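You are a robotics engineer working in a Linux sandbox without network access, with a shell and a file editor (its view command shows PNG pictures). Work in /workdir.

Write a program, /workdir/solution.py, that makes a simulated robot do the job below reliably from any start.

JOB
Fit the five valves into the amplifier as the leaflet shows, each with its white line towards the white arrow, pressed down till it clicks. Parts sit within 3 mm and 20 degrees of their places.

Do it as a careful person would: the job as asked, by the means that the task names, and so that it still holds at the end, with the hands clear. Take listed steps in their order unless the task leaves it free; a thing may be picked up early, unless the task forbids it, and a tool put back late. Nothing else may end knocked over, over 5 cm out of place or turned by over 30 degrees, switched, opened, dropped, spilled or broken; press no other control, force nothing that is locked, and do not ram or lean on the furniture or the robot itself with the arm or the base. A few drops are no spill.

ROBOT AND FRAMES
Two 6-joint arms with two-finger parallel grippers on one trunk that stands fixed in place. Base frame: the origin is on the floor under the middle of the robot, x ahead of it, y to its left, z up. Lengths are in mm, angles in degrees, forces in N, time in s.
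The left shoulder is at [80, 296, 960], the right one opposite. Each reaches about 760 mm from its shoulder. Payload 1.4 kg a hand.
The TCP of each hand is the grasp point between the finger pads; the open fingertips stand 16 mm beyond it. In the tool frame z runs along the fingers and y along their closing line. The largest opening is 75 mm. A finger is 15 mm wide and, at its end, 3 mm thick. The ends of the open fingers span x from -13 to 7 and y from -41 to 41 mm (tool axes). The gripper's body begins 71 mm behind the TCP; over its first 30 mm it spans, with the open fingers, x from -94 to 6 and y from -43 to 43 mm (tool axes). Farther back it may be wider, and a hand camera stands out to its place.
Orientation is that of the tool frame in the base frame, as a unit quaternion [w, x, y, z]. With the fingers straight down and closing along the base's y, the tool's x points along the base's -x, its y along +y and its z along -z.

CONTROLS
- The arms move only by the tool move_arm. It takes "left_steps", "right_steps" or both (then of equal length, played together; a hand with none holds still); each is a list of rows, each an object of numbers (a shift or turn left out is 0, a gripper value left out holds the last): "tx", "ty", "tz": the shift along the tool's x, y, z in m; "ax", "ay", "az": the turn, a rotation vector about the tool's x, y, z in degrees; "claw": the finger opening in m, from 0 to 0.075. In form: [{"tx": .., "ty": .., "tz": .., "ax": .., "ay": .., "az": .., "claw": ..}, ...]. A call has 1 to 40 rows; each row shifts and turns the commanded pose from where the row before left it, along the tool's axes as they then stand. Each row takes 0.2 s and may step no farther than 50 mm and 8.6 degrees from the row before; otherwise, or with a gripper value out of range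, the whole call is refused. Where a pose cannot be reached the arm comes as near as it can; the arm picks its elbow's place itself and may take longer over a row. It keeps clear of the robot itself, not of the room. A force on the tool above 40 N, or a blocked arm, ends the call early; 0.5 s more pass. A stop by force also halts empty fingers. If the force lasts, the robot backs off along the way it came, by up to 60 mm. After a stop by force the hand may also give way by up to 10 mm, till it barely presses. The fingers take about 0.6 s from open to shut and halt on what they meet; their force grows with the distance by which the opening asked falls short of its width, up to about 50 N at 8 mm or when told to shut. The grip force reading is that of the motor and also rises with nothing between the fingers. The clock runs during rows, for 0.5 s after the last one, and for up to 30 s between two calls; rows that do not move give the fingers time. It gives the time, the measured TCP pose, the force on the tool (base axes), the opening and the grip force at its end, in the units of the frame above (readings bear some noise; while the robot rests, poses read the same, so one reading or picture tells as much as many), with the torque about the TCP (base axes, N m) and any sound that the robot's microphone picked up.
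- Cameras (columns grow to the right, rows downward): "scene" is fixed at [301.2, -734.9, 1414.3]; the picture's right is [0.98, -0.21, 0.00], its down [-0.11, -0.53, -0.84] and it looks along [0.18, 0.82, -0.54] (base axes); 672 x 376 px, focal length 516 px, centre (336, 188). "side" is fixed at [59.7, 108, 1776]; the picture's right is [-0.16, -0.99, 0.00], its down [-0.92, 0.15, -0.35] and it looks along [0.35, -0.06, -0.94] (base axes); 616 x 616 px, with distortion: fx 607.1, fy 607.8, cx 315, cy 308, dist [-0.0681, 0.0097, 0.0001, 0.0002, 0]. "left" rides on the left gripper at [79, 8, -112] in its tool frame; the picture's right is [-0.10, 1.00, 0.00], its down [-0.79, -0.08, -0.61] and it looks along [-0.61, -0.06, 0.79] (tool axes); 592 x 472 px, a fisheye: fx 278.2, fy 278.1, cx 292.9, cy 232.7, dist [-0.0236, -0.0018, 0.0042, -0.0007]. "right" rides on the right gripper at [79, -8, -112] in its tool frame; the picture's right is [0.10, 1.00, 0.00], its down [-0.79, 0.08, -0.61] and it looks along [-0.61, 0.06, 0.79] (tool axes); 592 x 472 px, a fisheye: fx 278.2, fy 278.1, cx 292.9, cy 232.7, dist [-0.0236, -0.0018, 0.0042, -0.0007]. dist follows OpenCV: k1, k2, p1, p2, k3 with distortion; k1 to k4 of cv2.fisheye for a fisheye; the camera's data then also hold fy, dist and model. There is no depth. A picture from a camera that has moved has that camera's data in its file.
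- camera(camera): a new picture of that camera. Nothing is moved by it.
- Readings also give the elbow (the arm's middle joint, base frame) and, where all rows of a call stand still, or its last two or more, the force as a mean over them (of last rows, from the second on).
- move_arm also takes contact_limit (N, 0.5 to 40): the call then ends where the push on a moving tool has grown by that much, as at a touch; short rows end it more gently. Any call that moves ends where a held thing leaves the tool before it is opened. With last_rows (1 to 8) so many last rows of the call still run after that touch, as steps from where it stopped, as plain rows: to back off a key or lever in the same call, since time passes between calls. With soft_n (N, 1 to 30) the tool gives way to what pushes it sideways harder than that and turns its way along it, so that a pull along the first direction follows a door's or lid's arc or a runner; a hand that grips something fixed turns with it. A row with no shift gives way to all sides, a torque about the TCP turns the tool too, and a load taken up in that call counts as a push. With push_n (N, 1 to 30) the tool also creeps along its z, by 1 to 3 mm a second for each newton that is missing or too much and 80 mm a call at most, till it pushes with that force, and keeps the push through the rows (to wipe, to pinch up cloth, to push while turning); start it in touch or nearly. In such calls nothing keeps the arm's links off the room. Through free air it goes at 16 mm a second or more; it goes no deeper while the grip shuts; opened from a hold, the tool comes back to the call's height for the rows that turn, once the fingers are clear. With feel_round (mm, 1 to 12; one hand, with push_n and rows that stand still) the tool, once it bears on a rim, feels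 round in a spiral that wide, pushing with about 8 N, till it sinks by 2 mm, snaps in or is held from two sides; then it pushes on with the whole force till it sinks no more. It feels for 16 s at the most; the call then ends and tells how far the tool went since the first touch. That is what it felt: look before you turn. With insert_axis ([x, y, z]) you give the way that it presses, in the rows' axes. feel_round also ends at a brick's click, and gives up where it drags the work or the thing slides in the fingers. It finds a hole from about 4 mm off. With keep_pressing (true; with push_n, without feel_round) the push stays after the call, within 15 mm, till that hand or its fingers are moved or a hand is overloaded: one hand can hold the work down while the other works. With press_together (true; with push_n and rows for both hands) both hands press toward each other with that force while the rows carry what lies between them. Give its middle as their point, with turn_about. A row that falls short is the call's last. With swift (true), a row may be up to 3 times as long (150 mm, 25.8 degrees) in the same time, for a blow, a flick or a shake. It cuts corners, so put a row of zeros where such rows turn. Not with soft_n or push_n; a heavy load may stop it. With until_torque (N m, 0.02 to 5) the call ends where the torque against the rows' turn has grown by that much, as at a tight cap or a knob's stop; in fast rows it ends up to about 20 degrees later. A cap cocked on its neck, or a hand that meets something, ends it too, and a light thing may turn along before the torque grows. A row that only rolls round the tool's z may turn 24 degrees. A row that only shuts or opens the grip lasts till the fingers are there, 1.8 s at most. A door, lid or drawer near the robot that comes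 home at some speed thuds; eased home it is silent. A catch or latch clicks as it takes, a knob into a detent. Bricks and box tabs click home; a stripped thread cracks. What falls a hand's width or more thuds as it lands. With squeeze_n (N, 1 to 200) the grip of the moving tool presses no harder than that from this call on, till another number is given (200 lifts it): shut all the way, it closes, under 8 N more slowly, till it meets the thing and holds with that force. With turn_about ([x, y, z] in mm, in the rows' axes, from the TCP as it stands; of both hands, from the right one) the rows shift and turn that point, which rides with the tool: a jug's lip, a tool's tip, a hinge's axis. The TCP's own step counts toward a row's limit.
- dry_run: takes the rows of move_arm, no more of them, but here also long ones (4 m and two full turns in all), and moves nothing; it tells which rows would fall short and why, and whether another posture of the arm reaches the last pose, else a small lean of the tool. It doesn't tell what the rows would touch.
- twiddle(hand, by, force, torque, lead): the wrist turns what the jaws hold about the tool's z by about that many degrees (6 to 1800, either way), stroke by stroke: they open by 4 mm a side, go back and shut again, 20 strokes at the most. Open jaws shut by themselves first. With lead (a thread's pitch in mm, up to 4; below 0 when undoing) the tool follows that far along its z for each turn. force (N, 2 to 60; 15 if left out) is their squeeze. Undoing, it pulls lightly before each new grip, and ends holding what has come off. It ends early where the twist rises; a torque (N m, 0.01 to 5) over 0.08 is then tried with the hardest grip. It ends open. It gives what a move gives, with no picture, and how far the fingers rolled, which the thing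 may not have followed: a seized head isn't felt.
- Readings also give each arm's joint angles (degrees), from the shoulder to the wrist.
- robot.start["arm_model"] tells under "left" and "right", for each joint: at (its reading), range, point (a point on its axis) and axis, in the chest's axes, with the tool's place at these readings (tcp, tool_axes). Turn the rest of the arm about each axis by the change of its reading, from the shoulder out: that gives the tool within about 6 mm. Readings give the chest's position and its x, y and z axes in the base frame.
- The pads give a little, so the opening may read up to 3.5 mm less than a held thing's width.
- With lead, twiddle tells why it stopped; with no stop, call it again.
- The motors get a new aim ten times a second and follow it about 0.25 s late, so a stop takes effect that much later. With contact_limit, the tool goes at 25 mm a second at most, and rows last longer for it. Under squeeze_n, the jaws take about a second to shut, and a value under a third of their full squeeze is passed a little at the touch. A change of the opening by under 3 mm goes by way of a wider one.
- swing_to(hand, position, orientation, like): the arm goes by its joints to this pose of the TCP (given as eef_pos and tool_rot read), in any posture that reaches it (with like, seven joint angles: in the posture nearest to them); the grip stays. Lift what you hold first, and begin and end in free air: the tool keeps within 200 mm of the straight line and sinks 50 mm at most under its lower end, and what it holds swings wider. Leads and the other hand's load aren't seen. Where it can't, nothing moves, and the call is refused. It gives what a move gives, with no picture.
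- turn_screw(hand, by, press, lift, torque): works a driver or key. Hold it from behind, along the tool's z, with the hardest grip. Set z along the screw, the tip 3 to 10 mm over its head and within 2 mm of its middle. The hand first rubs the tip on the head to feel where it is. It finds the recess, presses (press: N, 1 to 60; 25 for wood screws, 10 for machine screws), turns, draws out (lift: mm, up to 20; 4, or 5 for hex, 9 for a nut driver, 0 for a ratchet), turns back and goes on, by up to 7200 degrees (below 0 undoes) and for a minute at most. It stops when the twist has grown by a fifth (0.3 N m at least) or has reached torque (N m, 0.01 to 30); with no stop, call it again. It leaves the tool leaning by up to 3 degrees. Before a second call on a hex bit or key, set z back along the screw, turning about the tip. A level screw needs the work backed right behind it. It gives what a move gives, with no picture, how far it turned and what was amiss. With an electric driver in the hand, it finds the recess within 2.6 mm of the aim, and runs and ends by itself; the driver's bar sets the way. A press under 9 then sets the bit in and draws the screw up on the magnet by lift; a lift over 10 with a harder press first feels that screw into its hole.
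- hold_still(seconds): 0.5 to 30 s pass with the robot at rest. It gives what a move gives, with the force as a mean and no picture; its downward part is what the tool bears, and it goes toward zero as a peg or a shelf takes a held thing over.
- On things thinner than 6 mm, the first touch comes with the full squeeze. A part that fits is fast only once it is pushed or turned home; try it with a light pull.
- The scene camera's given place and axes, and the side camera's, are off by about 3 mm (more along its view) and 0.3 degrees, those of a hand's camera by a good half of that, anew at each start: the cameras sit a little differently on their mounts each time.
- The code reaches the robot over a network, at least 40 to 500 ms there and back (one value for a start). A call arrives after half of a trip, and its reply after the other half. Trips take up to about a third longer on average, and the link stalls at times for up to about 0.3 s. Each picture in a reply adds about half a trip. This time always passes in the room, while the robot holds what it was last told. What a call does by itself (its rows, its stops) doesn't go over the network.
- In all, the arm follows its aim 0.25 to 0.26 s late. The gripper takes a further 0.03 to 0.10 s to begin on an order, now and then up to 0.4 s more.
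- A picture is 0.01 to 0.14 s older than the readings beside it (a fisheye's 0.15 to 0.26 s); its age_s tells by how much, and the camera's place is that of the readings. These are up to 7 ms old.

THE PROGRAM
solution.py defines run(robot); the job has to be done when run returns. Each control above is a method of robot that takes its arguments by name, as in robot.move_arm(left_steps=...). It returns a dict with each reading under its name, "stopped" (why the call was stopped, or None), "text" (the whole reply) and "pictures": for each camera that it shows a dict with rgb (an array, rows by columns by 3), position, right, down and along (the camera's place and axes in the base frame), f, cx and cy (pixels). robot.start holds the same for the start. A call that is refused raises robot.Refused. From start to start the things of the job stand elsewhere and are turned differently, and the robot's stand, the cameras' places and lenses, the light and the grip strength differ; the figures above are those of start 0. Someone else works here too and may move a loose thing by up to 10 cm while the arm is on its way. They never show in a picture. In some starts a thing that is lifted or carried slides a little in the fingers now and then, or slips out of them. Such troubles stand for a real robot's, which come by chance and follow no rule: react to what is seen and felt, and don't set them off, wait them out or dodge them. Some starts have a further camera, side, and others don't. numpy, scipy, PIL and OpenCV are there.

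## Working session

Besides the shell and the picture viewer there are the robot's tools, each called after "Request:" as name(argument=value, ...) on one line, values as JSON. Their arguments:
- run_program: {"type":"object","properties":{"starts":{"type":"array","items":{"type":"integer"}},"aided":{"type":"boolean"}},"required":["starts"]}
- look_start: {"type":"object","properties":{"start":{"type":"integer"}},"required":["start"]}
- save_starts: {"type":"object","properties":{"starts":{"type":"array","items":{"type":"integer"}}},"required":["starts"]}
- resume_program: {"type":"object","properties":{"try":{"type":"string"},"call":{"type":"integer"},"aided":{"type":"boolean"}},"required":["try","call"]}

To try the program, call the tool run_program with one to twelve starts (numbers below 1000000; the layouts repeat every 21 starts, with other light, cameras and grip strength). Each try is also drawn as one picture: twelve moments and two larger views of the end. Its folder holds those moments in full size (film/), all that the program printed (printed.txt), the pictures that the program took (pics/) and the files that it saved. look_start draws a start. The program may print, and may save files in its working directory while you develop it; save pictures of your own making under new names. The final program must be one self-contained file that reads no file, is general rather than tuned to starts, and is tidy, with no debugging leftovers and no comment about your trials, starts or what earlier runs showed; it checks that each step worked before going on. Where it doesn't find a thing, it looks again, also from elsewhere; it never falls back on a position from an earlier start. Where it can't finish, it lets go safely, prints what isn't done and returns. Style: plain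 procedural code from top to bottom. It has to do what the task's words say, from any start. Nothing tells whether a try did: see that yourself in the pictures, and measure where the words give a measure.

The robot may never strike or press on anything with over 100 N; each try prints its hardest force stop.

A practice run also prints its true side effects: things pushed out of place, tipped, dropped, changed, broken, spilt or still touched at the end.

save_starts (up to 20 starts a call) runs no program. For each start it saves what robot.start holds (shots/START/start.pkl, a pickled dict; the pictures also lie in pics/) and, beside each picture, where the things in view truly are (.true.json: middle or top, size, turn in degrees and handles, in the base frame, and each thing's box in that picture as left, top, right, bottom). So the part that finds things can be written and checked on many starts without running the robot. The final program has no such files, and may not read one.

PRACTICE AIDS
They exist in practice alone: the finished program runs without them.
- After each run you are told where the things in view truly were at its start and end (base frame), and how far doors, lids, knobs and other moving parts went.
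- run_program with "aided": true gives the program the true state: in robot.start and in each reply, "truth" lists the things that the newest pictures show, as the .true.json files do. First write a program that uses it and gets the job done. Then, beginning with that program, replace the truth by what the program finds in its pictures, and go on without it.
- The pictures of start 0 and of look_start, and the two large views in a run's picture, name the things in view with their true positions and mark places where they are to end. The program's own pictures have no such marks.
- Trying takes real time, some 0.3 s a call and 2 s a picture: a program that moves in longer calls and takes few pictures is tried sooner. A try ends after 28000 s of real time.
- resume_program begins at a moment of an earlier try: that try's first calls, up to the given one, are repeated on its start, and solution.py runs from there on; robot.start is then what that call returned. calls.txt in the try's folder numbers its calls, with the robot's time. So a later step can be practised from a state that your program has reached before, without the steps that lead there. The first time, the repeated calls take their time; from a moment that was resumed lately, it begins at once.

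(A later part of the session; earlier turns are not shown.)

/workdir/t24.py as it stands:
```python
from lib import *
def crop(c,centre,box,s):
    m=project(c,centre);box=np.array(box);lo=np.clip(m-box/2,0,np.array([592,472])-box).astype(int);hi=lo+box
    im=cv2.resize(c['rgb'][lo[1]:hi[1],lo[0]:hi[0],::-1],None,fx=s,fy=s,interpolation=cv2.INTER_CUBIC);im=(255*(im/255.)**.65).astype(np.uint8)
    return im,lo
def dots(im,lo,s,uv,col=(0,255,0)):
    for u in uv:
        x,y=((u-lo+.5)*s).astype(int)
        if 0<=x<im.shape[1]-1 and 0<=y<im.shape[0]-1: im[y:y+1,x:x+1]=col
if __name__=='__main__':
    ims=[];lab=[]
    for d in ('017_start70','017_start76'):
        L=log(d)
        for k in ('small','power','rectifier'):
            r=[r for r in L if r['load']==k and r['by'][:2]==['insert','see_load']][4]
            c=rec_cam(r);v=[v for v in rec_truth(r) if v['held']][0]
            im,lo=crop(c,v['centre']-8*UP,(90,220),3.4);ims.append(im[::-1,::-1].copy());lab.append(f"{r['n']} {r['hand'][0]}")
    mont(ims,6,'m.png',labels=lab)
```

View /workdir/m.png

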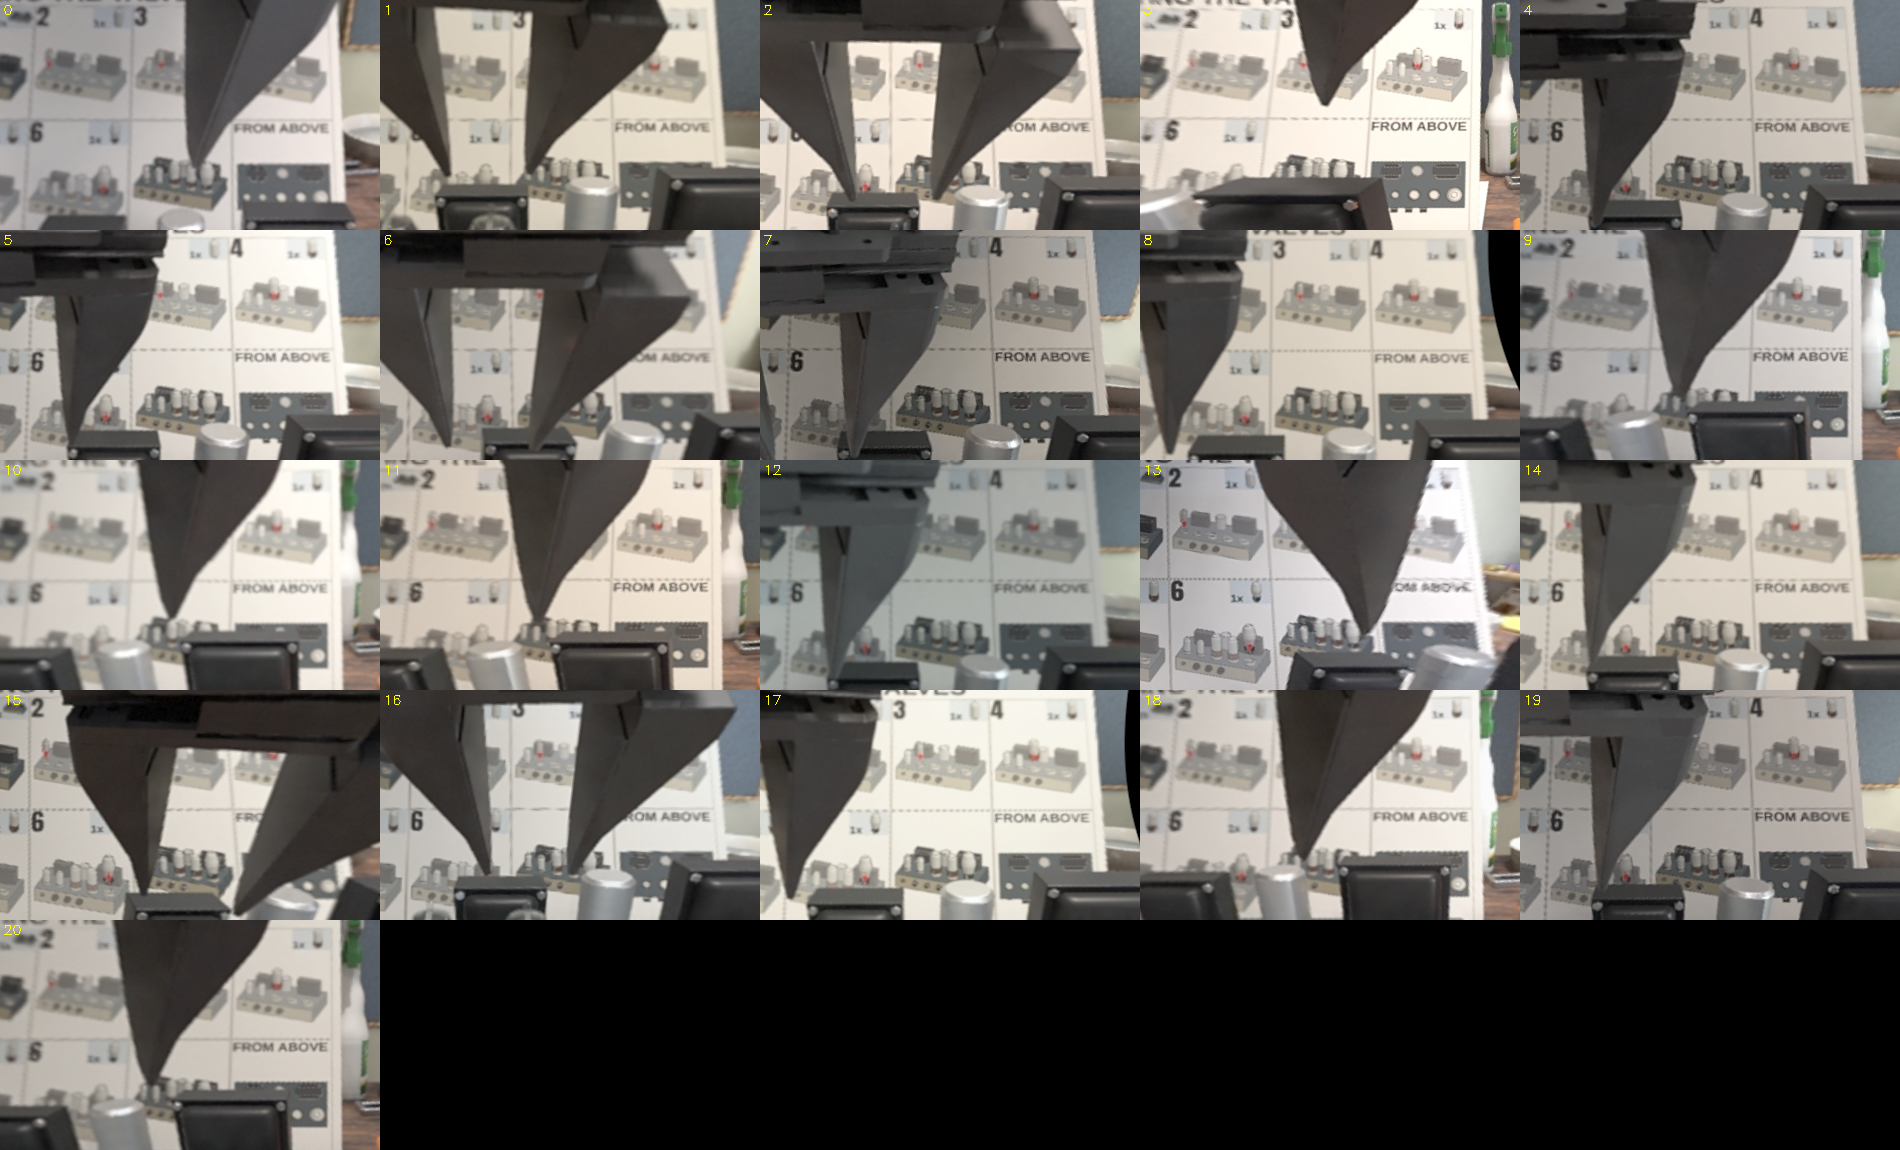

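Request:
run_program(starts=[231,232,233,234,236,237,238,241,242,245,247,249], aided=true)

```text
start 231: the program ran to its end; ended at 1141 s after 577 calls; force stops 0; side effects: none; picture: runs/030_start231/film.png
truly, at the start (base frame, mm): small preamp valve middle [401.0, 137.0, 809.0], turned -61.0 degrees; small preamp valve middle [394.0, 247.0, 809.0], turned -116.0 degrees; brown based power valve middle [315.0, 124.0, 803.0], turned 92.0 degrees; brown based power valve middle [598.0, 198.0, 776.0], turned 101.0 degrees; tall rectifier valve middle [344.0, 37.0, 814.0], turned 103.0 degrees; valve rack middle [443.0, 198.0, 774.0], turned -86.0 degrees; memory stick middle [595.0, 335.0, 764.0], turned 70.0 degrees; valve amplifier middle [550.0, -150.0, 815.0], turned -90.0 degrees
truly, at the end (base frame, mm): small preamp valve middle [526.0, -50.0, 841.0], turned -88.0 degrees; small preamp valve middle [527.0, -92.0, 841.0], turned -89.0 degrees; brown based power valve middle [527.0, -142.0, 857.0], turned -90.0 degrees; brown based power valve middle [527.0, -194.0, 857.0], turned -90.0 degrees; tall rectifier valve middle [527.0, -247.0, 867.0], turned -90.0 degrees; computer mouse middle [147.0, 593.0, 783.0], turned 8.0 degrees; echo pedal footswitch middle [594.0, -485.0, 806.0], slid to -0.0 (shut 0.0, open 2.0); drive pedal footswitch middle [594.0, -365.0, 806.0], slid to -0.0 (shut 0.0, open 2.0); valve rack middle [443.0, 198.0, 774.0], turned -86.0 degrees; memory stick middle [595.0, 335.0, 764.0], turned 70.0 degrees; echo pedal middle [630.0, -485.0, 778.0], turned -90.0 degrees; drive pedal middle [630.0, -365.0, 778.0], turned -90.0 degrees; echo time knob middle [666.0, -468.0, 803.0], turned to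 135.0 degrees (shut 0.0, open 270.0); echo mix knob middle [666.0, -502.0, 803.0], turned to 135.0 degrees (shut 0.0, open 270.0); drive tone knob middle [666.0, -382.0, 803.0], turned to 135.0 degrees (shut 0.0, open 270.0); drive gain knob middle [666.0, -348.0, 803.0], turned to 135.0 degrees (shut 0.0, open 270.0)
truly, parts that move: mouse button slides from 0 (shut) to 1 (open) mm: -0 at the start, -0 to -0 on the way, -0 at the end; scroll wheel turns from 0 (shut) to 360 (open) degrees: 0 at the start, 0 to 0 on the way, 0 at the end; drive pedal footswitch slides from 0 (shut) to 2 (open) mm: -0 at the start, -0 to -0 on the way, -0 at the end; drive gain knob turns from 0 (shut) to 270 (open) degrees: 135 at the start, 135 to 135 on the way, 135 at the end; drive tone knob turns from 0 (shut) to 270 (open) degrees: 135 at the start, 135 to 135 on the way, 135 at the end; echo pedal footswitch slides from 0 (shut) to 2 (open) mm: -0 at the start, -0 to -0 on the way, -0 at the end; echo time knob turns from 0 (shut) to 270 (open) degrees: 135 at the start, 135 to 135 on the way, 135 at the end; echo mix knob turns from 0 (shut) to 270 (open) degrees: 135 at the start, 135 to 135 on the way, 135 at the end
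All five valves have clicked home.

start 232: the program ran to its end; ended at 868 s after 461 calls; force stops 0; side effects: none; picture: runs/030_start232/film.png
truly, at the start (base frame, mm): small preamp valve middle [387.0, 138.0, 809.0], turned -65.0 degrees; small preamp valve middle [386.0, 248.0, 809.0], turned -120.0 degrees; brown based power valve middle [333.0, 313.0, 803.0], turned 63.0 degrees; brown based power valve middle [317.0, 138.0, 803.0], turned 95.0 degrees; tall rectifier valve middle [565.0, 172.0, 814.0], turned -140.0 degrees; valve rack middle [431.0, 196.0, 774.0], turned -90.0 degrees; valve amplifier middle [550.0, -100.0, 815.0], turned -90.0 degrees; memory stick middle [595.0, 385.0, 764.0], turned 70.0 degrees
truly, at the end (base frame, mm): small preamp valve middle [527.0, 0.0, 841.0], turned -92.0 degrees; small preamp valve middle [527.0, -43.0, 841.0], turned -90.0 degrees; brown based power valve middle [527.0, -144.0, 857.0], turned -88.0 degrees; brown based power valve middle [527.0, -92.0, 857.0], turned -90.0 degrees; tall rectifier valve middle [527.0, -197.0, 867.0], turned -90.0 degrees; echo pedal footswitch middle [594.0, -435.0, 806.0], slid to -0.0 (shut 0.0, open 2.0); drive pedal footswitch middle [594.0, -315.0, 806.0], slid to -0.0 (shut 0.0, open 2.0); valve rack middle [431.0, 196.0, 774.0], turned -90.0 degrees; memory stick middle [595.0, 385.0, 764.0], turned 70.0 degrees; computer mouse middle [147.0, 643.0, 783.0], turned 8.0 degrees; echo pedal middle [630.0, -435.0, 778.0], turned -90.0 degrees; echo mix knob middle [666.0, -452.0, 803.0], turned to 135.0 degrees (shut 0.0, open 270.0); echo time knob middle [666.0, -418.0, 803.0], turned to 135.0 degrees (shut 0.0, open 270.0);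 drive pedal middle [630.0, -315.0, 778.0], turned -90.0 degrees; drive tone knob middle [666.0, -332.0, 803.0], turned to 135.0 degrees (shut 0.0, open 270.0); drive gain knob middle [666.0, -298.0, 803.0], turned to 135.0 degrees (shut 0.0, open 270.0)
truly, parts that move: drive pedal footswitch slides from 0 (shut) to 2 (open) mm: -0 at the start, -0 to -0 on the way, -0 at the end; drive gain knob turns from 0 (shut) to 270 (open) degrees: 135 at the start, 135 to 135 on the way, 135 at the end; drive tone knob turns from 0 (shut) to 270 (open) degrees: 135 at the start, 135 to 135 on the way, 135 at the end; echo pedal footswitch slides from 0 (shut) to 2 (open) mm: -0 at the start, -0 to -0 on the way, -0 at the end; echo time knob turns from 0 (shut) to 270 (open) degrees: 135 at the start, 135 to 135 on the way, 135 at the end; echo mix knob turns from 0 (shut) to 270 (open) degrees: 135 at the start, 135 to 135 on the way, 135 at the end; top pedestal drawer slides from 0 (shut) to 455 (open) mm: 0 at the start, 0 to 0 on the way, 0 at the end
All five valves have clicked home.

start 233: the program ran to its end; ended at 890 s after 462 calls; force stops 0; side effects: none; picture: runs/030_start233/film.png
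truly, at the start (base frame, mm): small preamp valve middle [426.0, 241.0, 809.0], turned -69.0 degrees; small preamp valve middle [435.0, 351.0, 809.0], turned -124.0 degrees; brown based power valve middle [600.0, 207.0, 803.0], turned -129.0 degrees; brown based power valve middle [391.0, 411.0, 803.0], turned -92.0 degrees; tall rectifier valve middle [497.0, 131.0, 814.0], turned 94.0 degrees; drive pedal footswitch middle [644.0, -265.0, 806.0], slid to -0.0 (shut 0.0, open 2.0); echo pedal footswitch middle [644.0, -385.0, 806.0], slid to -0.0 (shut 0.0, open 2.0); computer mouse middle [197.0, 693.0, 783.0], turned 8.0 degrees; mouse button middle [185.0, 716.0, 794.0], slid to -0.0 (shut 0.0, open 1.0); forward arrow key middle [65.0, 664.0, 769.0], slid to -0.0 (shut 0.0, open 2.0); scroll wheel middle [197.0, 729.0, 786.0], turned to 0.0 degrees (shut 0.0, open 360.0); drive pedal middle [680.0, -265.0, 778.0], turned -90.0 degrees; down arrow key middle [47.0, 663.0, 769.0], slid to -0.0 (shut 0.0, open 2.0); second shift key middle [57.0, 682.0, 770.0], slid to -0.0 (shut 0.0, open 2.0); echo pedal middle [680.0, -385.0, 778.0], turned -90.0 degrees; back arrow key middle [29.0, 661.0, 769.0], slid to -0.0 (shut 0.0, open 2.0)
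truly, at the end (base frame, mm): small preamp valve middle [577.0, 50.0, 841.0], turned -90.0 degrees; small preamp valve middle [577.0, 8.0, 841.0], turned -93.0 degrees; brown based power valve middle [577.0, -42.0, 857.0], turned -91.0 degrees; brown based power valve middle [577.0, -94.0, 857.0], turned -91.0 degrees; tall rectifier valve middle [576.0, -147.0, 867.0], turned -90.0 degrees; valve rack middle [476.0, 295.0, 774.0], turned -94.0 degrees; computer mouse middle [197.0, 693.0, 783.0], turned 8.0 degrees; echo pedal footswitch middle [644.0, -385.0, 806.0], slid to -0.0 (shut 0.0, open 2.0); memory stick middle [645.0, 435.0, 764.0], turned 70.0 degrees; drive pedal footswitch middle [644.0, -265.0, 806.0], slid to -0.0 (shut 0.0, open 2.0); echo pedal middle [680.0, -385.0, 778.0], turned -90.0 degrees
truly, parts that move: drive pedal footswitch slides from 0 (shut) to 2 (open) mm: -0 at the start, -0 to -0 on the way, -0 at the end; echo pedal footswitch slides from 0 (shut) to 2 (open) mm: -0 at the start, -0 to -0 on the way, -0 at the end; mouse button slides from 0 (shut) to 1 (open) mm: -0 at the start, -0 to -0 on the way, -0 at the end; forward arrow key slides from 0 (shut) to 2 (open) mm: -0 at the start, -0 to -0 on the way, -0 at the end; scroll wheel turns from 0 (shut) to 360 (open) degrees: 0 at the start, 0 to 0 on the way, 0 at the end; down arrow key slides from 0 (shut) to 2 (open) mm: -0 at the start, -0 to -0 on the way, -0 at the end; second shift key slides from 0 (shut) to 2 (open) mm: -0 at the start, -0 to -0 on the way, -0 at the end; back arrow key slides from 0 (shut) to 2 (open) mm: -0 at the start, -0 to -0 on the way, -0 at the end
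All five valves have clicked home.

start 234: the program ran to its end; ended at 969 s after 452 calls; force stops 0; side effects: none; picture: runs/030_start234/film.png
truly, at the start (base frame, mm): small preamp valve middle [543.0, 177.0, 809.0], turned -58.0 degrees; small preamp valve middle [529.0, 287.0, 809.0], turned -113.0 degrees; brown based power valve middle [661.0, 334.0, 803.0], turned -7.0 degrees; brown based power valve middle [422.0, 190.0, 803.0], turned -114.0 degrees; tall rectifier valve middle [469.0, 311.0, 814.0], turned -15.0 degrees; mouse button middle [235.0, 666.0, 794.0], slid to -0.0 (shut 0.0, open 1.0); computer mouse middle [247.0, 643.0, 783.0], turned 8.0 degrees; forward arrow key middle [115.0, 614.0, 769.0], slid to -0.0 (shut 0.0, open 2.0); down arrow key middle [97.0, 613.0, 769.0], slid to -0.0 (shut 0.0, open 2.0); second shift key middle [107.0, 632.0, 770.0], slid to -0.0 (shut 0.0, open 2.0); scroll wheel middle [247.0, 679.0, 786.0], turned to 0.0 degrees (shut 0.0, open 360.0); back arrow key middle [79.0, 611.0, 769.0], slid to -0.0 (shut 0.0, open 2.0); enter key middle [101.0, 650.0, 772.0], slid to -0.0 (shut 0.0, open 2.0); up arrow key middle [82.0, 630.0, 770.0], slid to -0.0 (shut 0.0, open 2.0); menu key middle [60.0, 610.0, 769.0], slid to -0.0 (shut 0.0, open 2.0); hash key middle [106.0, 668.0, 773.0], slid to -0.0 (shut 0.0, open 2.0)
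truly, at the end (base frame, mm): small preamp valve middle [626.0, 0.0, 841.0], turned -91.0 degrees; small preamp valve middle [627.0, -42.0, 841.0], turned -90.0 degrees; brown based power valve middle [627.0, -144.0, 857.0], turned -91.0 degrees; brown based power valve middle [627.0, -92.0, 857.0], turned -89.0 degrees; tall rectifier valve middle [627.0, -197.0, 867.0], turned -90.0 degrees; computer mouse middle [247.0, 643.0, 783.0], turned 8.0 degrees; mouse button middle [235.0, 666.0, 794.0], slid to -0.0 (shut 0.0, open 1.0); forward arrow key middle [115.0, 614.0, 769.0], slid to -0.0 (shut 0.0, open 2.0); down arrow key middle [97.0, 613.0, 769.0], slid to -0.0 (shut 0.0, open 2.0); second shift key middle [107.0, 632.0, 770.0], slid to -0.0 (shut 0.0, open 2.0); back arrow key middle [79.0, 611.0, 769.0], slid to -0.0 (shut 0.0, open 2.0); enter key middle [101.0, 650.0, 772.0], slid to -0.0 (shut 0.0, open 2.0); up arrow key middle [82.0, 630.0, 770.0], slid to -0.0 (shut 0.0, open 2.0); hash key middle [106.0, 668.0, 773.0], slid to -0.0 (shut 0.0, open 2.0); menu key middle [60.0, 610.0, 769.0], slid to -0.0 (shut 0.0, open 2.0); slash key middle [63.0, 628.0, 770.0], slid to -0.0 (shut 0.0, open 2.0)
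truly, parts that move: mouse button slides from 0 (shut) to 1 (open) mm: -0 at the start, -0 to -0 on the way, -0 at the end; forward arrow key slides from 0 (shut) to 2 (open) mm: -0 at the start, -0 to -0 on the way, -0 at the end; down arrow key slides from 0 (shut) to 2 (open) mm: -0 at the start, -0 to -0 on the way, -0 at the end; second shift key slides from 0 (shut) to 2 (open) mm: -0 at the start, -0 to -0 on the way, -0 at the end; scroll wheel turns from 0 (shut) to 360 (open) degrees: 0 at the start, 0 to 0 on the way, 0 at the end; back arrow key slides from 0 (shut) to 2 (open) mm: -0 at the start, -0 to -0 on the way, -0 at the end; enter key slides from 0 (shut) to 2 (open) mm: -0 at the start, -0 to -0 on the way, -0 at the end; up arrow key slides from 0 (shut) to 2 (open) mm: -0 at the start, -0 to -0 on the way, -0 at the end
All five valves have clicked home.

start 236: the program ran to its end; ended at 985 s after 502 calls; force stops 0; side effects: none; picture: runs/030_start236/film.png
truly, at the start (base frame, mm): small preamp valve middle [399.0, 86.0, 809.0], turned -61.0 degrees; small preamp valve middle [392.0, 196.0, 809.0], turned -116.0 degrees; brown based power valve middle [359.0, 27.0, 803.0], turned -116.0 degrees; brown based power valve middle [558.0, 258.0, 804.0], turned -85.0 degrees; tall rectifier valve middle [575.0, 225.0, 780.0], turned 110.0 degrees; valve rack middle [441.0, 147.0, 774.0], turned -86.0 degrees; memory stick middle [595.0, 335.0, 764.0], turned 70.0 degrees; valve amplifier middle [550.0, -150.0, 815.0], turned -90.0 degrees
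truly, at the end (base frame, mm): small preamp valve middle [527.0, -50.0, 841.0], turned -89.0 degrees; small preamp valve middle [526.0, -92.0, 842.0], turned -90.0 degrees; brown based power valve middle [527.0, -142.0, 857.0], turned -91.0 degrees; brown based power valve middle [527.0, -194.0, 857.0], turned -90.0 degrees; tall rectifier valve middle [527.0, -247.0, 867.0], turned -88.0 degrees; echo pedal footswitch middle [594.0, -485.0, 806.0], slid to -0.0 (shut 0.0, open 2.0); computer mouse middle [147.0, 593.0, 783.0], turned 8.0 degrees; drive pedal footswitch middle [594.0, -365.0, 806.0], slid to -0.0 (shut 0.0, open 2.0); memory stick middle [595.0, 335.0, 764.0], turned 70.0 degrees; valve rack middle [441.0, 147.0, 774.0], turned -86.0 degrees; echo pedal middle [630.0, -485.0, 778.0], turned -90.0 degrees; drive pedal middle [630.0, -365.0, 778.0], turned -90.0 degrees; echo time knob middle [666.0, -468.0, 803.0], turned to 135.0 degrees (shut 0.0, open 270.0); echo mix knob middle [666.0, -502.0, 803.0], turned to 135.0 degrees (shut 0.0, open 270.0); drive tone knob middle [666.0, -382.0, 803.0], turned to 135.0 degrees (shut 0.0, open 270.0); drive gain knob middle [666.0, -348.0, 803.0], turned to 135.0 degrees (shut 0.0, open 270.0)
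truly, parts that move: mouse button slides from 0 (shut) to 1 (open) mm: -0 at the start, -0 to -0 on the way, -0 at the end; scroll wheel turns from 0 (shut) to 360 (open) degrees: 0 at the start, 0 to 0 on the way, 0 at the end; drive pedal footswitch slides from 0 (shut) to 2 (open) mm: -0 at the start, -0 to -0 on the way, -0 at the end; drive gain knob turns from 0 (shut) to 270 (open) degrees: 135 at the start, 135 to 135 on the way, 135 at the end; drive tone knob turns from 0 (shut) to 270 (open) degrees: 135 at the start, 135 to 135 on the way, 135 at the end; echo pedal footswitch slides from 0 (shut) to 2 (open) mm: -0 at the start, -0 to -0 on the way, -0 at the end; echo time knob turns from 0 (shut) to 270 (open) degrees: 135 at the start, 135 to 135 on the way, 135 at the end; echo mix knob turns from 0 (shut) to 270 (open) degrees: 135 at the start, 135 to 135 on the way, 135 at the end
All five valves have clicked home.

start 237: the program ran to its end; ended at 965 s after 494 calls; force stops 0; side effects: none; picture: runs/030_start237/film.png
truly, at the start (base frame, mm): small preamp valve middle [398.0, 205.0, 809.0], turned -69.0 degrees; small preamp valve middle [405.0, 315.0, 809.0], turned -124.0 degrees; brown based power valve middle [447.0, 374.0, 803.0], turned -111.0 degrees; brown based power valve middle [434.0, 82.0, 776.0], turned 178.0 degrees; tall rectifier valve middle [553.0, 310.0, 814.0], turned -152.0 degrees; drive pedal footswitch middle [644.0, -265.0, 806.0], slid to -0.0 (shut 0.0, open 2.0); echo pedal footswitch middle [644.0, -385.0, 806.0], slid to -0.0 (shut 0.0, open 2.0); valve rack middle [446.0, 260.0, 774.0], turned -94.0 degrees; drive pedal middle [680.0, -265.0, 778.0], turned -90.0 degrees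; echo pedal middle [680.0, -385.0, 778.0], turned -90.0 degrees; drive tone knob middle [716.0, -282.0, 803.0], turned to 135.0 degrees (shut 0.0, open 270.0); drive gain knob middle [716.0, -248.0, 803.0], turned to 135.0 degrees (shut 0.0, open 270.0); echo time knob middle [716.0, -368.0, 803.0], turned to 135.0 degrees (shut 0.0, open 270.0); valve amplifier middle [600.0, -50.0, 815.0], turned -90.0 degrees; echo mix knob middle [716.0, -402.0, 803.0], turned to 135.0 degrees (shut 0.0, open 270.0); patch lead plug middle [749.0, -281.0, 778.0], turned -90.0 degrees
truly, at the end (base frame, mm): small preamp valve middle [577.0, 50.0, 841.0], turned -92.0 degrees; small preamp valve middle [577.0, 8.0, 841.0], turned -91.0 degrees; brown based power valve middle [577.0, -42.0, 857.0], turned -92.0 degrees; brown based power valve middle [576.0, -94.0, 857.0], turned -90.0 degrees; tall rectifier valve middle [577.0, -147.0, 867.0], turned -90.0 degrees; valve rack middle [446.0, 260.0, 774.0], turned -94.0 degrees; computer mouse middle [197.0, 693.0, 783.0], turned 8.0 degrees; echo pedal footswitch middle [644.0, -385.0, 806.0], slid to -0.0 (shut 0.0, open 2.0); memory stick middle [645.0, 435.0, 764.0], turned 70.0 degrees; drive pedal footswitch middle [644.0, -265.0, 806.0], slid to -0.0 (shut 0.0, open 2.0); echo pedal middle [680.0, -385.0, 778.0], turned -90.0 degrees; echo mix knob middle [716.0, -402.0, 803.0], turned to 135.0 degrees (shut 0.0, open 270.0); second shift key middle [57.0, 682.0, 770.0], slid to -0.0 (shut 0.0, open 2.0)
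truly, parts that move: drive pedal footswitch slides from 0 (shut) to 2 (open) mm: -0 at the start, -0 to -0 on the way, -0 at the end; echo pedal footswitch slides from 0 (shut) to 2 (open) mm: -0 at the start, -0 to -0 on the way, -0 at the end; drive tone knob turns from 0 (shut) to 270 (open) degrees: 135 at the start, 135 to 135 on the way, 135 at the end; drive gain knob turns from 0 (shut) to 270 (open) degrees: 135 at the start, 135 to 135 on the way, 135 at the end; echo time knob turns from 0 (shut) to 270 (open) degrees: 135 at the start, 135 to 135 on the way, 135 at the end; echo mix knob turns from 0 (shut) to 270 (open) degrees: 135 at the start, 135 to 135 on the way, 135 at the end; mouse button slides from 0 (shut) to 1 (open) mm: -0 at the start, -0 to -0 on the way, -0 at the end; scroll wheel turns from 0 (shut) to 360 (open) degrees: 0 at the start, 0 to 0 on the way, 0 at the end
All five valves have clicked home.

start 238: the program ran to its end; ended at 1117 s after 450 calls; force stops 0; side effects: none; picture: runs/030_start238/film.png
truly, at the start (base frame, mm): small preamp valve middle [397.0, 117.0, 809.0], turned -65.0 degrees; small preamp valve middle [397.0, 227.0, 809.0], turned -120.0 degrees; brown based power valve middle [326.0, 117.0, 803.0], turned -40.0 degrees; brown based power valve middle [388.0, 305.0, 803.0], turned 160.0 degrees; tall rectifier valve middle [563.0, 195.0, 814.0], turned -19.0 degrees; drive pedal footswitch middle [594.0, -365.0, 806.0], slid to -0.0 (shut 0.0, open 2.0); valve amplifier middle [550.0, -150.0, 815.0], turned -90.0 degrees; drive pedal middle [630.0, -365.0, 778.0], turned -90.0 degrees; echo pedal footswitch middle [594.0, -485.0, 806.0], slid to -0.0 (shut 0.0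, open 2.0); drive gain knob middle [666.0, -348.0, 803.0], turned to 135.0 degrees (shut 0.0, open 270.0); drive tone knob middle [666.0, -382.0, 803.0], turned to 135.0 degrees (shut 0.0, open 270.0); valve rack middle [442.0, 175.0, 774.0], turned -90.0 degrees; echo pedal middle [630.0, -485.0, 778.0], turned -90.0 degrees; echo time knob middle [666.0, -468.0, 803.0], turned to 135.0 degrees (shut 0.0, open 270.0); patch lead plug middle [699.0, -381.0, 778.0], turned -90.0 degrees; echo mix knob middle [666.0, -502.0, 803.0], turned to 135.0 degrees (shut 0.0, open 270.0)
truly, at the end (base frame, mm): small preamp valve middle [526.0, -50.0, 841.0], turned -89.0 degrees; small preamp valve middle [527.0, -92.0, 841.0], turned -89.0 degrees; brown based power valve middle [527.0, -142.0, 856.0], turned -90.0 degrees; brown based power valve middle [527.0, -194.0, 856.0], turned -90.0 degrees; tall rectifier valve middle [527.0, -247.0, 867.0], turned -90.0 degrees; echo pedal footswitch middle [594.0, -485.0, 806.0], slid to -0.0 (shut 0.0, open 2.0); computer mouse middle [147.0, 593.0, 783.0], turned 8.0 degrees; drive pedal footswitch middle [594.0, -365.0, 806.0], slid to -0.0 (shut 0.0, open 2.0); memory stick middle [595.0, 335.0, 764.0], turned 70.0 degrees; valve rack middle [442.0, 175.0, 774.0], turned -90.0 degrees; echo pedal middle [630.0, -485.0, 778.0], turned -90.0 degrees; drive pedal middle [630.0, -365.0, 778.0], turned -90.0 degrees; echo time knob middle [666.0, -468.0, 803.0], turned to 135.0 degrees (shut 0.0, open 270.0); echo mix knob middle [666.0, -502.0, 803.0], turned to 135.0 degrees (shut 0.0, open 270.0); drive tone knob middle [666.0, -382.0, 803.0], turned to 135.0 degrees (shut 0.0, open 270.0); drive gain knob middle [666.0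, -348.0, 803.0], turned to 135.0 degrees (shut 0.0, open 270.0)
truly, parts that move: drive pedal footswitch slides from 0 (shut) to 2 (open) mm: -0 at the start, -0 to -0 on the way, -0 at the end; echo pedal footswitch slides from 0 (shut) to 2 (open) mm: -0 at the start, -0 to -0 on the way, -0 at the end; drive gain knob turns from 0 (shut) to 270 (open) degrees: 135 at the start, 135 to 135 on the way, 135 at the end; drive tone knob turns from 0 (shut) to 270 (open) degrees: 135 at the start, 135 to 135 on the way, 135 at the end; echo time knob turns from 0 (shut) to 270 (open) degrees: 135 at the start, 135 to 135 on the way, 135 at the end; echo mix knob turns from 0 (shut) to 270 (open) degrees: 135 at the start, 135 to 135 on the way, 135 at the end; mouse button slides from 0 (shut) to 1 (open) mm: -0 at the start, -0 to -0 on the way, -0 at the end; scroll wheel turns from 0 (shut) to 360 (open) degrees: 0 at the start, 0 to 0 on the way, 0 at the end
All five valves have clicked home.

start 241: the program ran to its end; ended at 992 s after 491 calls; force stops 0; side effects: none; picture: runs/030_start241/film.png
truly, at the start (base frame, mm): small preamp valve middle [487.0, 109.0, 809.0], turned -65.0 degrees; small preamp valve middle [488.0, 219.0, 809.0], turned -120.0 degrees; brown based power valve middle [517.0, 303.0, 803.0], turned 164.0 degrees; brown based power valve middle [412.0, 213.0, 803.0], turned -167.0 degrees; tall rectifier valve middle [651.0, 217.0, 814.0], turned -40.0 degrees; mouse button middle [235.0, 616.0, 794.0], slid to -0.0 (shut 0.0, open 1.0); computer mouse middle [247.0, 593.0, 783.0], turned 8.0 degrees; forward arrow key middle [115.0, 564.0, 769.0], slid to -0.0 (shut 0.0, open 2.0); second shift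 key middle [107.0, 582.0, 770.0], slid to -0.0 (shut 0.0, open 2.0); down arrow key middle [97.0, 563.0, 769.0], slid to -0.0 (shut 0.0, open 2.0); enter key middle [101.0, 600.0, 772.0], slid to -0.0 (shut 0.0, open 2.0); hash key middle [106.0, 618.0, 773.0], slid to -0.0 (shut 0.0, open 2.0); back arrow key middle [79.0, 561.0, 769.0], slid to -0.0 (shut 0.0, open 2.0); up arrow key middle [82.0, 580.0, 770.0], slid to -0.0 (shut 0.0, open 2.0); backspace key middle [100.0, 636.0, 774.0], slid to -0.0 (shut 0.0, open 2.0); close bracket key middle [83.0, 617.0, 773.0], slid to -0.0 (shut 0.0, open 2.0)
truly, at the end (base frame, mm): small preamp valve middle [626.0, -50.0, 842.0], turned -87.0 degrees; small preamp valve middle [627.0, -92.0, 841.0], turned -88.0 degrees; brown based power valve middle [626.0, -194.0, 857.0], turned -88.0 degrees; brown based power valve middle [627.0, -142.0, 857.0], turned -89.0 degrees; tall rectifier valve middle [627.0, -247.0, 867.0], turned -89.0 degrees; computer mouse middle [247.0, 593.0, 783.0], turned 8.0 degrees; echo pedal footswitch middle [694.0, -485.0, 806.0], slid to -0.0 (shut 0.0, open 2.0); drive pedal footswitch middle [694.0, -365.0, 806.0], slid to -0.0 (shut 0.0, open 2.0); valve rack middle [532.0, 167.0, 774.0], turned -90.0 degrees
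truly, parts that move: mouse button slides from 0 (shut) to 1 (open) mm: -0 at the start, -0 to -0 on the way, -0 at the end; forward arrow key slides from 0 (shut) to 2 (open) mm: -0 at the start, -0 to -0 on the way, -0 at the end; second shift key slides from 0 (shut) to 2 (open) mm: -0 at the start, -0 to -0 on the way, -0 at the end; down arrow key slides from 0 (shut) to 2 (open) mm: -0 at the start, -0 to -0 on the way, -0 at the end; enter key slides from 0 (shut) to 2 (open) mm: -0 at the start, -0 to -0 on the way, -0 at the end; hash key slides from 0 (shut) to 2 (open) mm: -0 at the start, -0 to -0 on the way, -0 at the end; back arrow key slides from 0 (shut) to 2 (open) mm: -0 at the start, -0 to -0 on the way, -0 at the end; up arrow key slides from 0 (shut) to 2 (open) mm: -0 at the start, -0 to -0 on the way, -0 at the end
All five valves have clicked home.

start 242: the program ran to its end; ended at 1048 s after 502 calls; force stops 0; side effects: none; picture: runs/030_start242/film.png
truly, at the start (base frame, mm): small preamp valve middle [497.0, 117.0, 809.0], turned -65.0 degrees; small preamp valve middle [497.0, 227.0, 809.0], turned -120.0 degrees; brown based power valve middle [644.0, 84.0, 803.0], turned -15.0 degrees; brown based power valve middle [515.0, 294.0, 803.0], turned 3.0 degrees; tall rectifier valve middle [424.0, 149.0, 814.0], turned 50.0 degrees; valve rack middle [542.0, 175.0, 774.0], turned -90.0 degrees; computer mouse middle [247.0, 593.0, 783.0], turned 8.0 degrees; mouse button middle [235.0, 616.0, 794.0], slid to -0.0 (shut 0.0, open 1.0)
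truly, at the end (base frame, mm): small preamp valve middle [626.0, -50.0, 841.0], turned -88.0 degrees; small preamp valve middle [627.0, -92.0, 841.0], turned -90.0 degrees; brown based power valve middle [626.0, -142.0, 857.0], turned -90.0 degrees; brown based power valve middle [627.0, -194.0, 857.0], turned -90.0 degrees; tall rectifier valve middle [626.0, -247.0, 867.0], turned -90.0 degrees; computer mouse middle [247.0, 593.0, 783.0], turned 8.0 degrees; mouse button middle [235.0, 616.0, 794.0], slid to -0.0 (shut 0.0, open 1.0); backspace key middle [100.0, 636.0, 774.0], slid to -0.0 (shut 0.0, open 2.0); valve rack middle [542.0, 175.0, 774.0], turned -90.0 degrees; echo pedal footswitch middle [694.0, -485.0, 806.0], slid to -0.0 (shut 0.0, open 2.0); drive pedal footswitch middle [694.0, -365.0, 806.0], slid to -0.0 (shut 0.0, open 2.0)
truly, parts that move: mouse button slides from 0 (shut) to 1 (open) mm: -0 at the start, -0 to -0 on the way, -0 at the end; scroll wheel turns from 0 (shut) to 360 (open) degrees: 0 at the start, 0 to 0 on the way, 0 at the end; forward arrow key slides from 0 (shut) to 2 (open) mm: -0 at the start, -0 to -0 on the way, -0 at the end; second shift key slides from 0 (shut) to 2 (open) mm: -0 at the start, -0 to -0 on the way, -0 at the end; enter key slides from 0 (shut) to 2 (open) mm: -0 at the start, -0 to -0 on the way, -0 at the end; hash key slides from 0 (shut) to 2 (open) mm: -0 at the start, -0 to -0 on the way, -0 at the end; drive pedal footswitch slides from 0 (shut) to 2 (open) mm: -0 at the start, -0 to -0 on the way, -0 at the end; drive gain knob turns from 0 (shut) to 270 (open) degrees: 135 at the start, 135 to 135 on the way, 135 at the end
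All five valves have clicked home.

start 245: the program ran to its end; ended at 54 s after 22 calls; force stops 0; side effects: none; picture: runs/030_start245/film.png
truly, at the start (base frame, mm): small preamp valve middle [363.0, 175.0, 809.0], turned -73.0 degrees; small preamp valve middle [378.0, 284.0, 809.0], turned -128.0 degrees; brown based power valve middle [387.0, 348.0, 803.0], turned -78.0 degrees; brown based power valve middle [479.0, 376.0, 803.0], turned 103.0 degrees; tall rectifier valve middle [558.0, 268.0, 814.0], turned -149.0 degrees; drive pedal footswitch middle [594.0, -315.0, 806.0], slid to -0.0 (shut 0.0, open 2.0); echo pedal footswitch middle [594.0, -435.0, 806.0], slid to -0.0 (shut 0.0, open 2.0); drive pedal middle [630.0, -315.0, 778.0], turned -90.0 degrees; valve amplifier middle [550.0, -100.0, 815.0], turned -90.0 degrees; drive gain knob middle [666.0, -298.0, 803.0], turned to 135.0 degrees (shut 0.0, open 270.0); drive tone knob middle [666.0, -332.0, 803.0], turned to 135.0 degrees (shut 0.0, open 270.0); valve rack middle [415.0, 227.0, 774.0], turned -98.0 degrees; echo pedal middle [630.0, -435.0, 778.0], turned -90.0 degrees; echo time knob middle [666.0, -418.0, 803.0], turned to 135.0 degrees (shut 0.0, open 270.0); echo mix knob middle [666.0, -452.0, 803.0], turned to 135.0 degrees (shut 0.0, open 270.0); patch lead plug middle [699.0, -331.0, 778.0], turned -90.0 degrees
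truly, at the end (base frame, mm): small preamp valve middle [363.0, 175.0, 809.0], turned -73.0 degrees; small preamp valve middle [378.0, 284.0, 809.0], turned -128.0 degrees; brown based power valve middle [387.0, 348.0, 803.0], turned -78.0 degrees; brown based power valve middle [479.0, 376.0, 803.0], turned 103.0 degrees; tall rectifier valve middle [558.0, 268.0, 814.0], turned -149.0 degrees; valve amplifier middle [550.0, -100.0, 815.0], turned -90.0 degrees; valve rack middle [415.0, 227.0, 774.0], turned -98.0 degrees; amplifier leaflet middle [775.0, -40.0, 893.0], turned -90.0 degrees; echo pedal footswitch middle [594.0, -435.0, 806.0], slid to -0.0 (shut 0.0, open 2.0); drive pedal footswitch middle [594.0, -315.0, 806.0], slid to -0.0 (shut 0.0, open 2.0); drive gain knob middle [666.0, -298.0, 803.0], turned to 135.0 degrees (shut 0.0, open 270.0); drive pedal middle [630.0, -315.0, 778.0], turned -90.0 degrees; echo pedal middle [630.0, -435.0, 778.0], turned -90.0 degrees; echo mix knob middle [666.0, -452.0, 803.0], turned to 135.0 degrees (shut 0.0, open 270.0); echo time knob middle [666.0, -418.0, 803.0], turned to 135.0 degrees (shut 0.0, open 270.0); drive tone knob middle [666.0, -332.0, 803.0], turned to 135.0 degrees (shut 0.0, open 270.0)
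truly, parts that move: drive pedal footswitch slides from 0 (shut) to 2 (open) mm: -0 at the start, -0 to -0 on the way, -0 at the end; echo pedal footswitch slides from 0 (shut) to 2 (open) mm: -0 at the start, -0 to -0 on the way, -0 at the end; drive gain knob turns from 0 (shut) to 270 (open) degrees: 135 at the start, 135 to 135 on the way, 135 at the end; drive tone knob turns from 0 (shut) to 270 (open) degrees: 135 at the start, 135 to 135 on the way, 135 at the end; echo time knob turns from 0 (shut) to 270 (open) degrees: 135 at the start, 135 to 135 on the way, 135 at the end; echo mix knob turns from 0 (shut) to 270 (open) degrees: 135 at the start, 135 to 135 on the way, 135 at the end; mouse button slides from 0 (shut) to 1 (open) mm: -0 at the start, -0 to -0 on the way, -0 at the end; scroll wheel turns from 0 (shut) to 360 (open) degrees: 0 at the start, 0 to 0 on the way, 0 at the end
Not done: the amplifier's sockets were not found, so no valve is fitted.

start 247: the program ran to its end; ended at 951 s after 461 calls; force stops 0; side effects: none; picture: runs/030_start247/film.png
truly, at the start (base frame, mm): small preamp valve middle [426.0, 185.0, 809.0], turned -75.0 degrees; small preamp valve middle [445.0, 293.0, 809.0], turned -130.0 degrees; brown based power valve middle [334.0, 233.0, 803.0], turned -3.0 degrees; brown based power valve middle [448.0, 70.0, 803.0], turned -68.0 degrees; tall rectifier valve middle [560.0, 109.0, 814.0], turned -80.0 degrees; valve rack middle [481.0, 234.0, 774.0], turned -100.0 degrees; valve amplifier middle [550.0, -100.0, 815.0], turned -90.0 degrees; memory stick middle [595.0, 385.0, 764.0], turned 70.0 degrees; computer mouse middle [147.0, 643.0, 783.0], turned 8.0 degrees
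truly, at the end (base frame, mm): small preamp valve middle [527.0, 0.0, 841.0], turned -89.0 degrees; small preamp valve middle [527.0, -42.0, 841.0], turned -91.0 degrees; brown based power valve middle [526.0, -144.0, 857.0], turned -89.0 degrees; brown based power valve middle [527.0, -92.0, 857.0], turned -91.0 degrees; tall rectifier valve middle [527.0, -197.0, 867.0], turned -91.0 degrees; echo pedal footswitch middle [594.0, -435.0, 806.0], slid to -0.0 (shut 0.0, open 2.0); valve rack middle [481.0, 234.0, 774.0], turned -100.0 degrees; drive pedal footswitch middle [594.0, -315.0, 806.0], slid to -0.0 (shut 0.0, open 2.0); memory stick middle [595.0, 385.0, 764.0], turned 70.0 degrees; computer mouse middle [147.0, 643.0, 783.0], turned 8.0 degrees; echo pedal middle [630.0, -435.0, 778.0], turned -90.0 degrees; echo mix knob middle [666.0, -452.0, 803.0], turned to 135.0 degrees (shut 0.0, open 270.0); echo time knob middle [666.0, -418.0, 803.0], turned to 135.0 degrees (shut 0.0, open 270.0); drive pedal middle [630.0, -315.0, 778.0], turned -90.0 degrees; drive tone knob middle [666.0, -332.0, 803.0], turned to 135.0 degrees (shut 0.0, open 270.0); drive gain knob middle [666.0, -298.0, 803.0], turned to 135.0 degrees (shut 0.0, open 270.0)
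truly, parts that move: mouse button slides from 0 (shut) to 1 (open) mm: -0 at the start, -0 to -0 on the way, -0 at the end; scroll wheel turns from 0 (shut) to 360 (open) degrees: 0 at the start, 0 to 0 on the way, 0 at the end; drive pedal footswitch slides from 0 (shut) to 2 (open) mm: -0 at the start, -0 to -0 on the way, -0 at the end; drive gain knob turns from 0 (shut) to 270 (open) degrees: 135 at the start, 135 to 135 on the way, 135 at the end; drive tone knob turns from 0 (shut) to 270 (open) degrees: 135 at the start, 135 to 135 on the way, 135 at the end; echo pedal footswitch slides from 0 (shut) to 2 (open) mm: -0 at the start, -0 to -0 on the way, -0 at the end; echo time knob turns from 0 (shut) to 270 (open) degrees: 135 at the start, 135 to 135 on the way, 135 at the end; echo mix knob turns from 0 (shut) to 270 (open) degrees: 135 at the start, 135 to 135 on the way, 135 at the end
All five valves have clicked home.

start 249: the program ran to its end; ended at 1383 s after 663 calls; force stops 0; side effects: none; picture: runs/030_start249/film.png
truly, at the start (base frame, mm): small preamp valve middle [474.0, 148.0, 809.0], turned -76.0 degrees; small preamp valve middle [494.0, 256.0, 809.0], turned -131.0 degrees; brown based power valve middle [488.0, 318.0, 804.0], turned 48.0 degrees; brown based power valve middle [593.0, 64.0, 803.0], turned 34.0 degrees; tall rectifier valve middle [481.0, 39.0, 814.0], turned 129.0 degrees; mouse button middle [235.0, 616.0, 794.0], slid to -0.0 (shut 0.0, open 1.0); computer mouse middle [247.0, 593.0, 783.0], turned 8.0 degrees; scroll wheel middle [247.0, 629.0, 786.0], turned to 0.0 degrees (shut 0.0, open 360.0); forward arrow key middle [115.0, 564.0, 769.0], slid to -0.0 (shut 0.0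, open 2.0); second shift key middle [107.0, 582.0, 770.0], slid to -0.0 (shut 0.0, open 2.0); down arrow key middle [97.0, 563.0, 769.0], slid to -0.0 (shut 0.0, open 2.0); enter key middle [101.0, 600.0, 772.0], slid to -0.0 (shut 0.0, open 2.0); back arrow key middle [79.0, 561.0, 769.0], slid to -0.0 (shut 0.0, open 2.0); hash key middle [106.0, 618.0, 773.0], slid to -0.0 (shut 0.0, open 2.0); up arrow key middle [82.0, 580.0, 770.0], slid to -0.0 (shut 0.0, open 2.0); menu key middle [60.0, 560.0, 769.0], slid to -0.0 (shut 0.0, open 2.0)
truly, at the end (base frame, mm): small preamp valve middle [627.0, -50.0, 841.0], turned -84.0 degrees; small preamp valve middle [626.0, -92.0, 842.0], turned -90.0 degrees; brown based power valve middle [627.0, -194.0, 857.0], turned -90.0 degrees; brown based power valve middle [626.0, -142.0, 857.0], turned -91.0 degrees; tall rectifier valve middle [627.0, -247.0, 867.0], turned -90.0 degrees; computer mouse middle [247.0, 593.0, 783.0], turned 8.0 degrees; forward arrow key middle [115.0, 564.0, 769.0], slid to -0.0 (shut 0.0, open 2.0); second shift key middle [107.0, 582.0, 770.0], slid to -0.0 (shut 0.0, open 2.0); down arrow key middle [97.0, 563.0, 769.0], slid to -0.0 (shut 0.0, open 2.0); enter key middle [101.0, 600.0, 772.0], slid to -0.0 (shut 0.0, open 2.0); back arrow key middle [79.0, 561.0, 769.0], slid to -0.0 (shut 0.0, open 2.0); hash key middle [106.0, 618.0, 773.0], slid to -0.0 (shut 0.0, open 2.0); up arrow key middle [82.0, 580.0, 770.0], slid to -0.0 (shut 0.0, open 2.0); menu key middle [60.0, 560.0, 769.0], slid to -0.0 (shut 0.0, open 2.0); backspace key middle [100.0, 636.0, 774.0], slid to -0.0 (shut 0.0, open 2.0); close bracket key middle [83.0, 617.0, 773.0], slid to -0.0 (shut 0.0, open 2.0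)
truly, parts that move: mouse button slides from 0 (shut) to 1 (open) mm: -0 at the start, -0 to -0 on the way, -0 at the end; scroll wheel turns from 0 (shut) to 360 (open) degrees: 0 at the start, 0 to 0 on the way, 0 at the end; forward arrow key slides from 0 (shut) to 2 (open) mm: -0 at the start, -0 to -0 on the way, -0 at the end; second shift key slides from 0 (shut) to 2 (open) mm: -0 at the start, -0 to -0 on the way, -0 at the end; down arrow key slides from 0 (shut) to 2 (open) mm: -0 at the start, -0 to -0 on the way, -0 at the end; enter key slides from 0 (shut) to 2 (open) mm: -0 at the start, -0 to -0 on the way, -0 at the end; back arrow key slides from 0 (shut) to 2 (open) mm: -0 at the start, -0 to -0 on the way, -0 at the end; hash key slides from 0 (shut) to 2 (open) mm: -0 at the start, -0 to -0 on the way, -0 at the end
All five valves have clicked home.
```

```bash
cd /workdir; cat runs/030_start245/log.txt | cut -c1-250; cat t45.py; python3 t45.py 030_start245 0 1 2 3 4 5
```

```text
   0.0  find_amp 0
   8.4   pic 0 r [ 479.4 -123.6  980.2] reg60 q0.65 s1.00 [-0.8  1.   3.9] [-0.6  0.3 -0.4]
  18.6   pic 1 r [ 464.4 -138.   922.1] reg60 q0.62 s1.00 [-2.1 -2.4  1.1] [-0.4  0.5 -0.3]
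  25.9   pic 2 r [453.5 -84.  944.1] reg35 q0.64 s1.00 [0.4 0.6 0.2] [ 0.1 -0.   0.1]
  40.7   pic 3 l [454.3  -8.  966.8] reg60 q0.19 s1.00 [ -6.6 -21.   45.7] [ 3.  -0.2  2.5]
  47.5   pic 4 l [477.5   8.9 916. ] reg60 q0.19 s1.00 [33.5 -3.4  9.4] [-0.2  9.5  1. ]
  54.0   pic 5 l [433.3 -30.3 937.9] reg60 q0.18 s1.00 [-14.1  -3.3  26. ] [-7.3 -2.1 -7. ]
  54.0  find_amp -> False
  54.0  END real 98 [array([ 0., -0., -0.,  0.,  0.,  0., -0.,  0., -0.]), array([ 0. , -0.3, -0.2,  0.9,  0.5, -0. ,  0. ,  0. ,  1.8])] {'xy': array([ 525.1, -104.4]), 'yaw': np.float64(0.31066436928883845), 'filled': 0}
from t24 import *
import sys
d=sys.argv[1];L=log(d);ims=[];lab=[]
for n in map(int,sys.argv[2:]):
    r=L[n];c=rec_cam(r);T=rec_truth(r);v=[v for v in T if v['held']] or [min(T,key=lambda v:np.linalg.norm(v['centre']-r['tcp']))];v=v[0]
    ims.append(c['rgb'][::-1,::-1,::-1].copy());lab.append(f"{n}")
mont(ims,2,'m.png',labels=lab)
```

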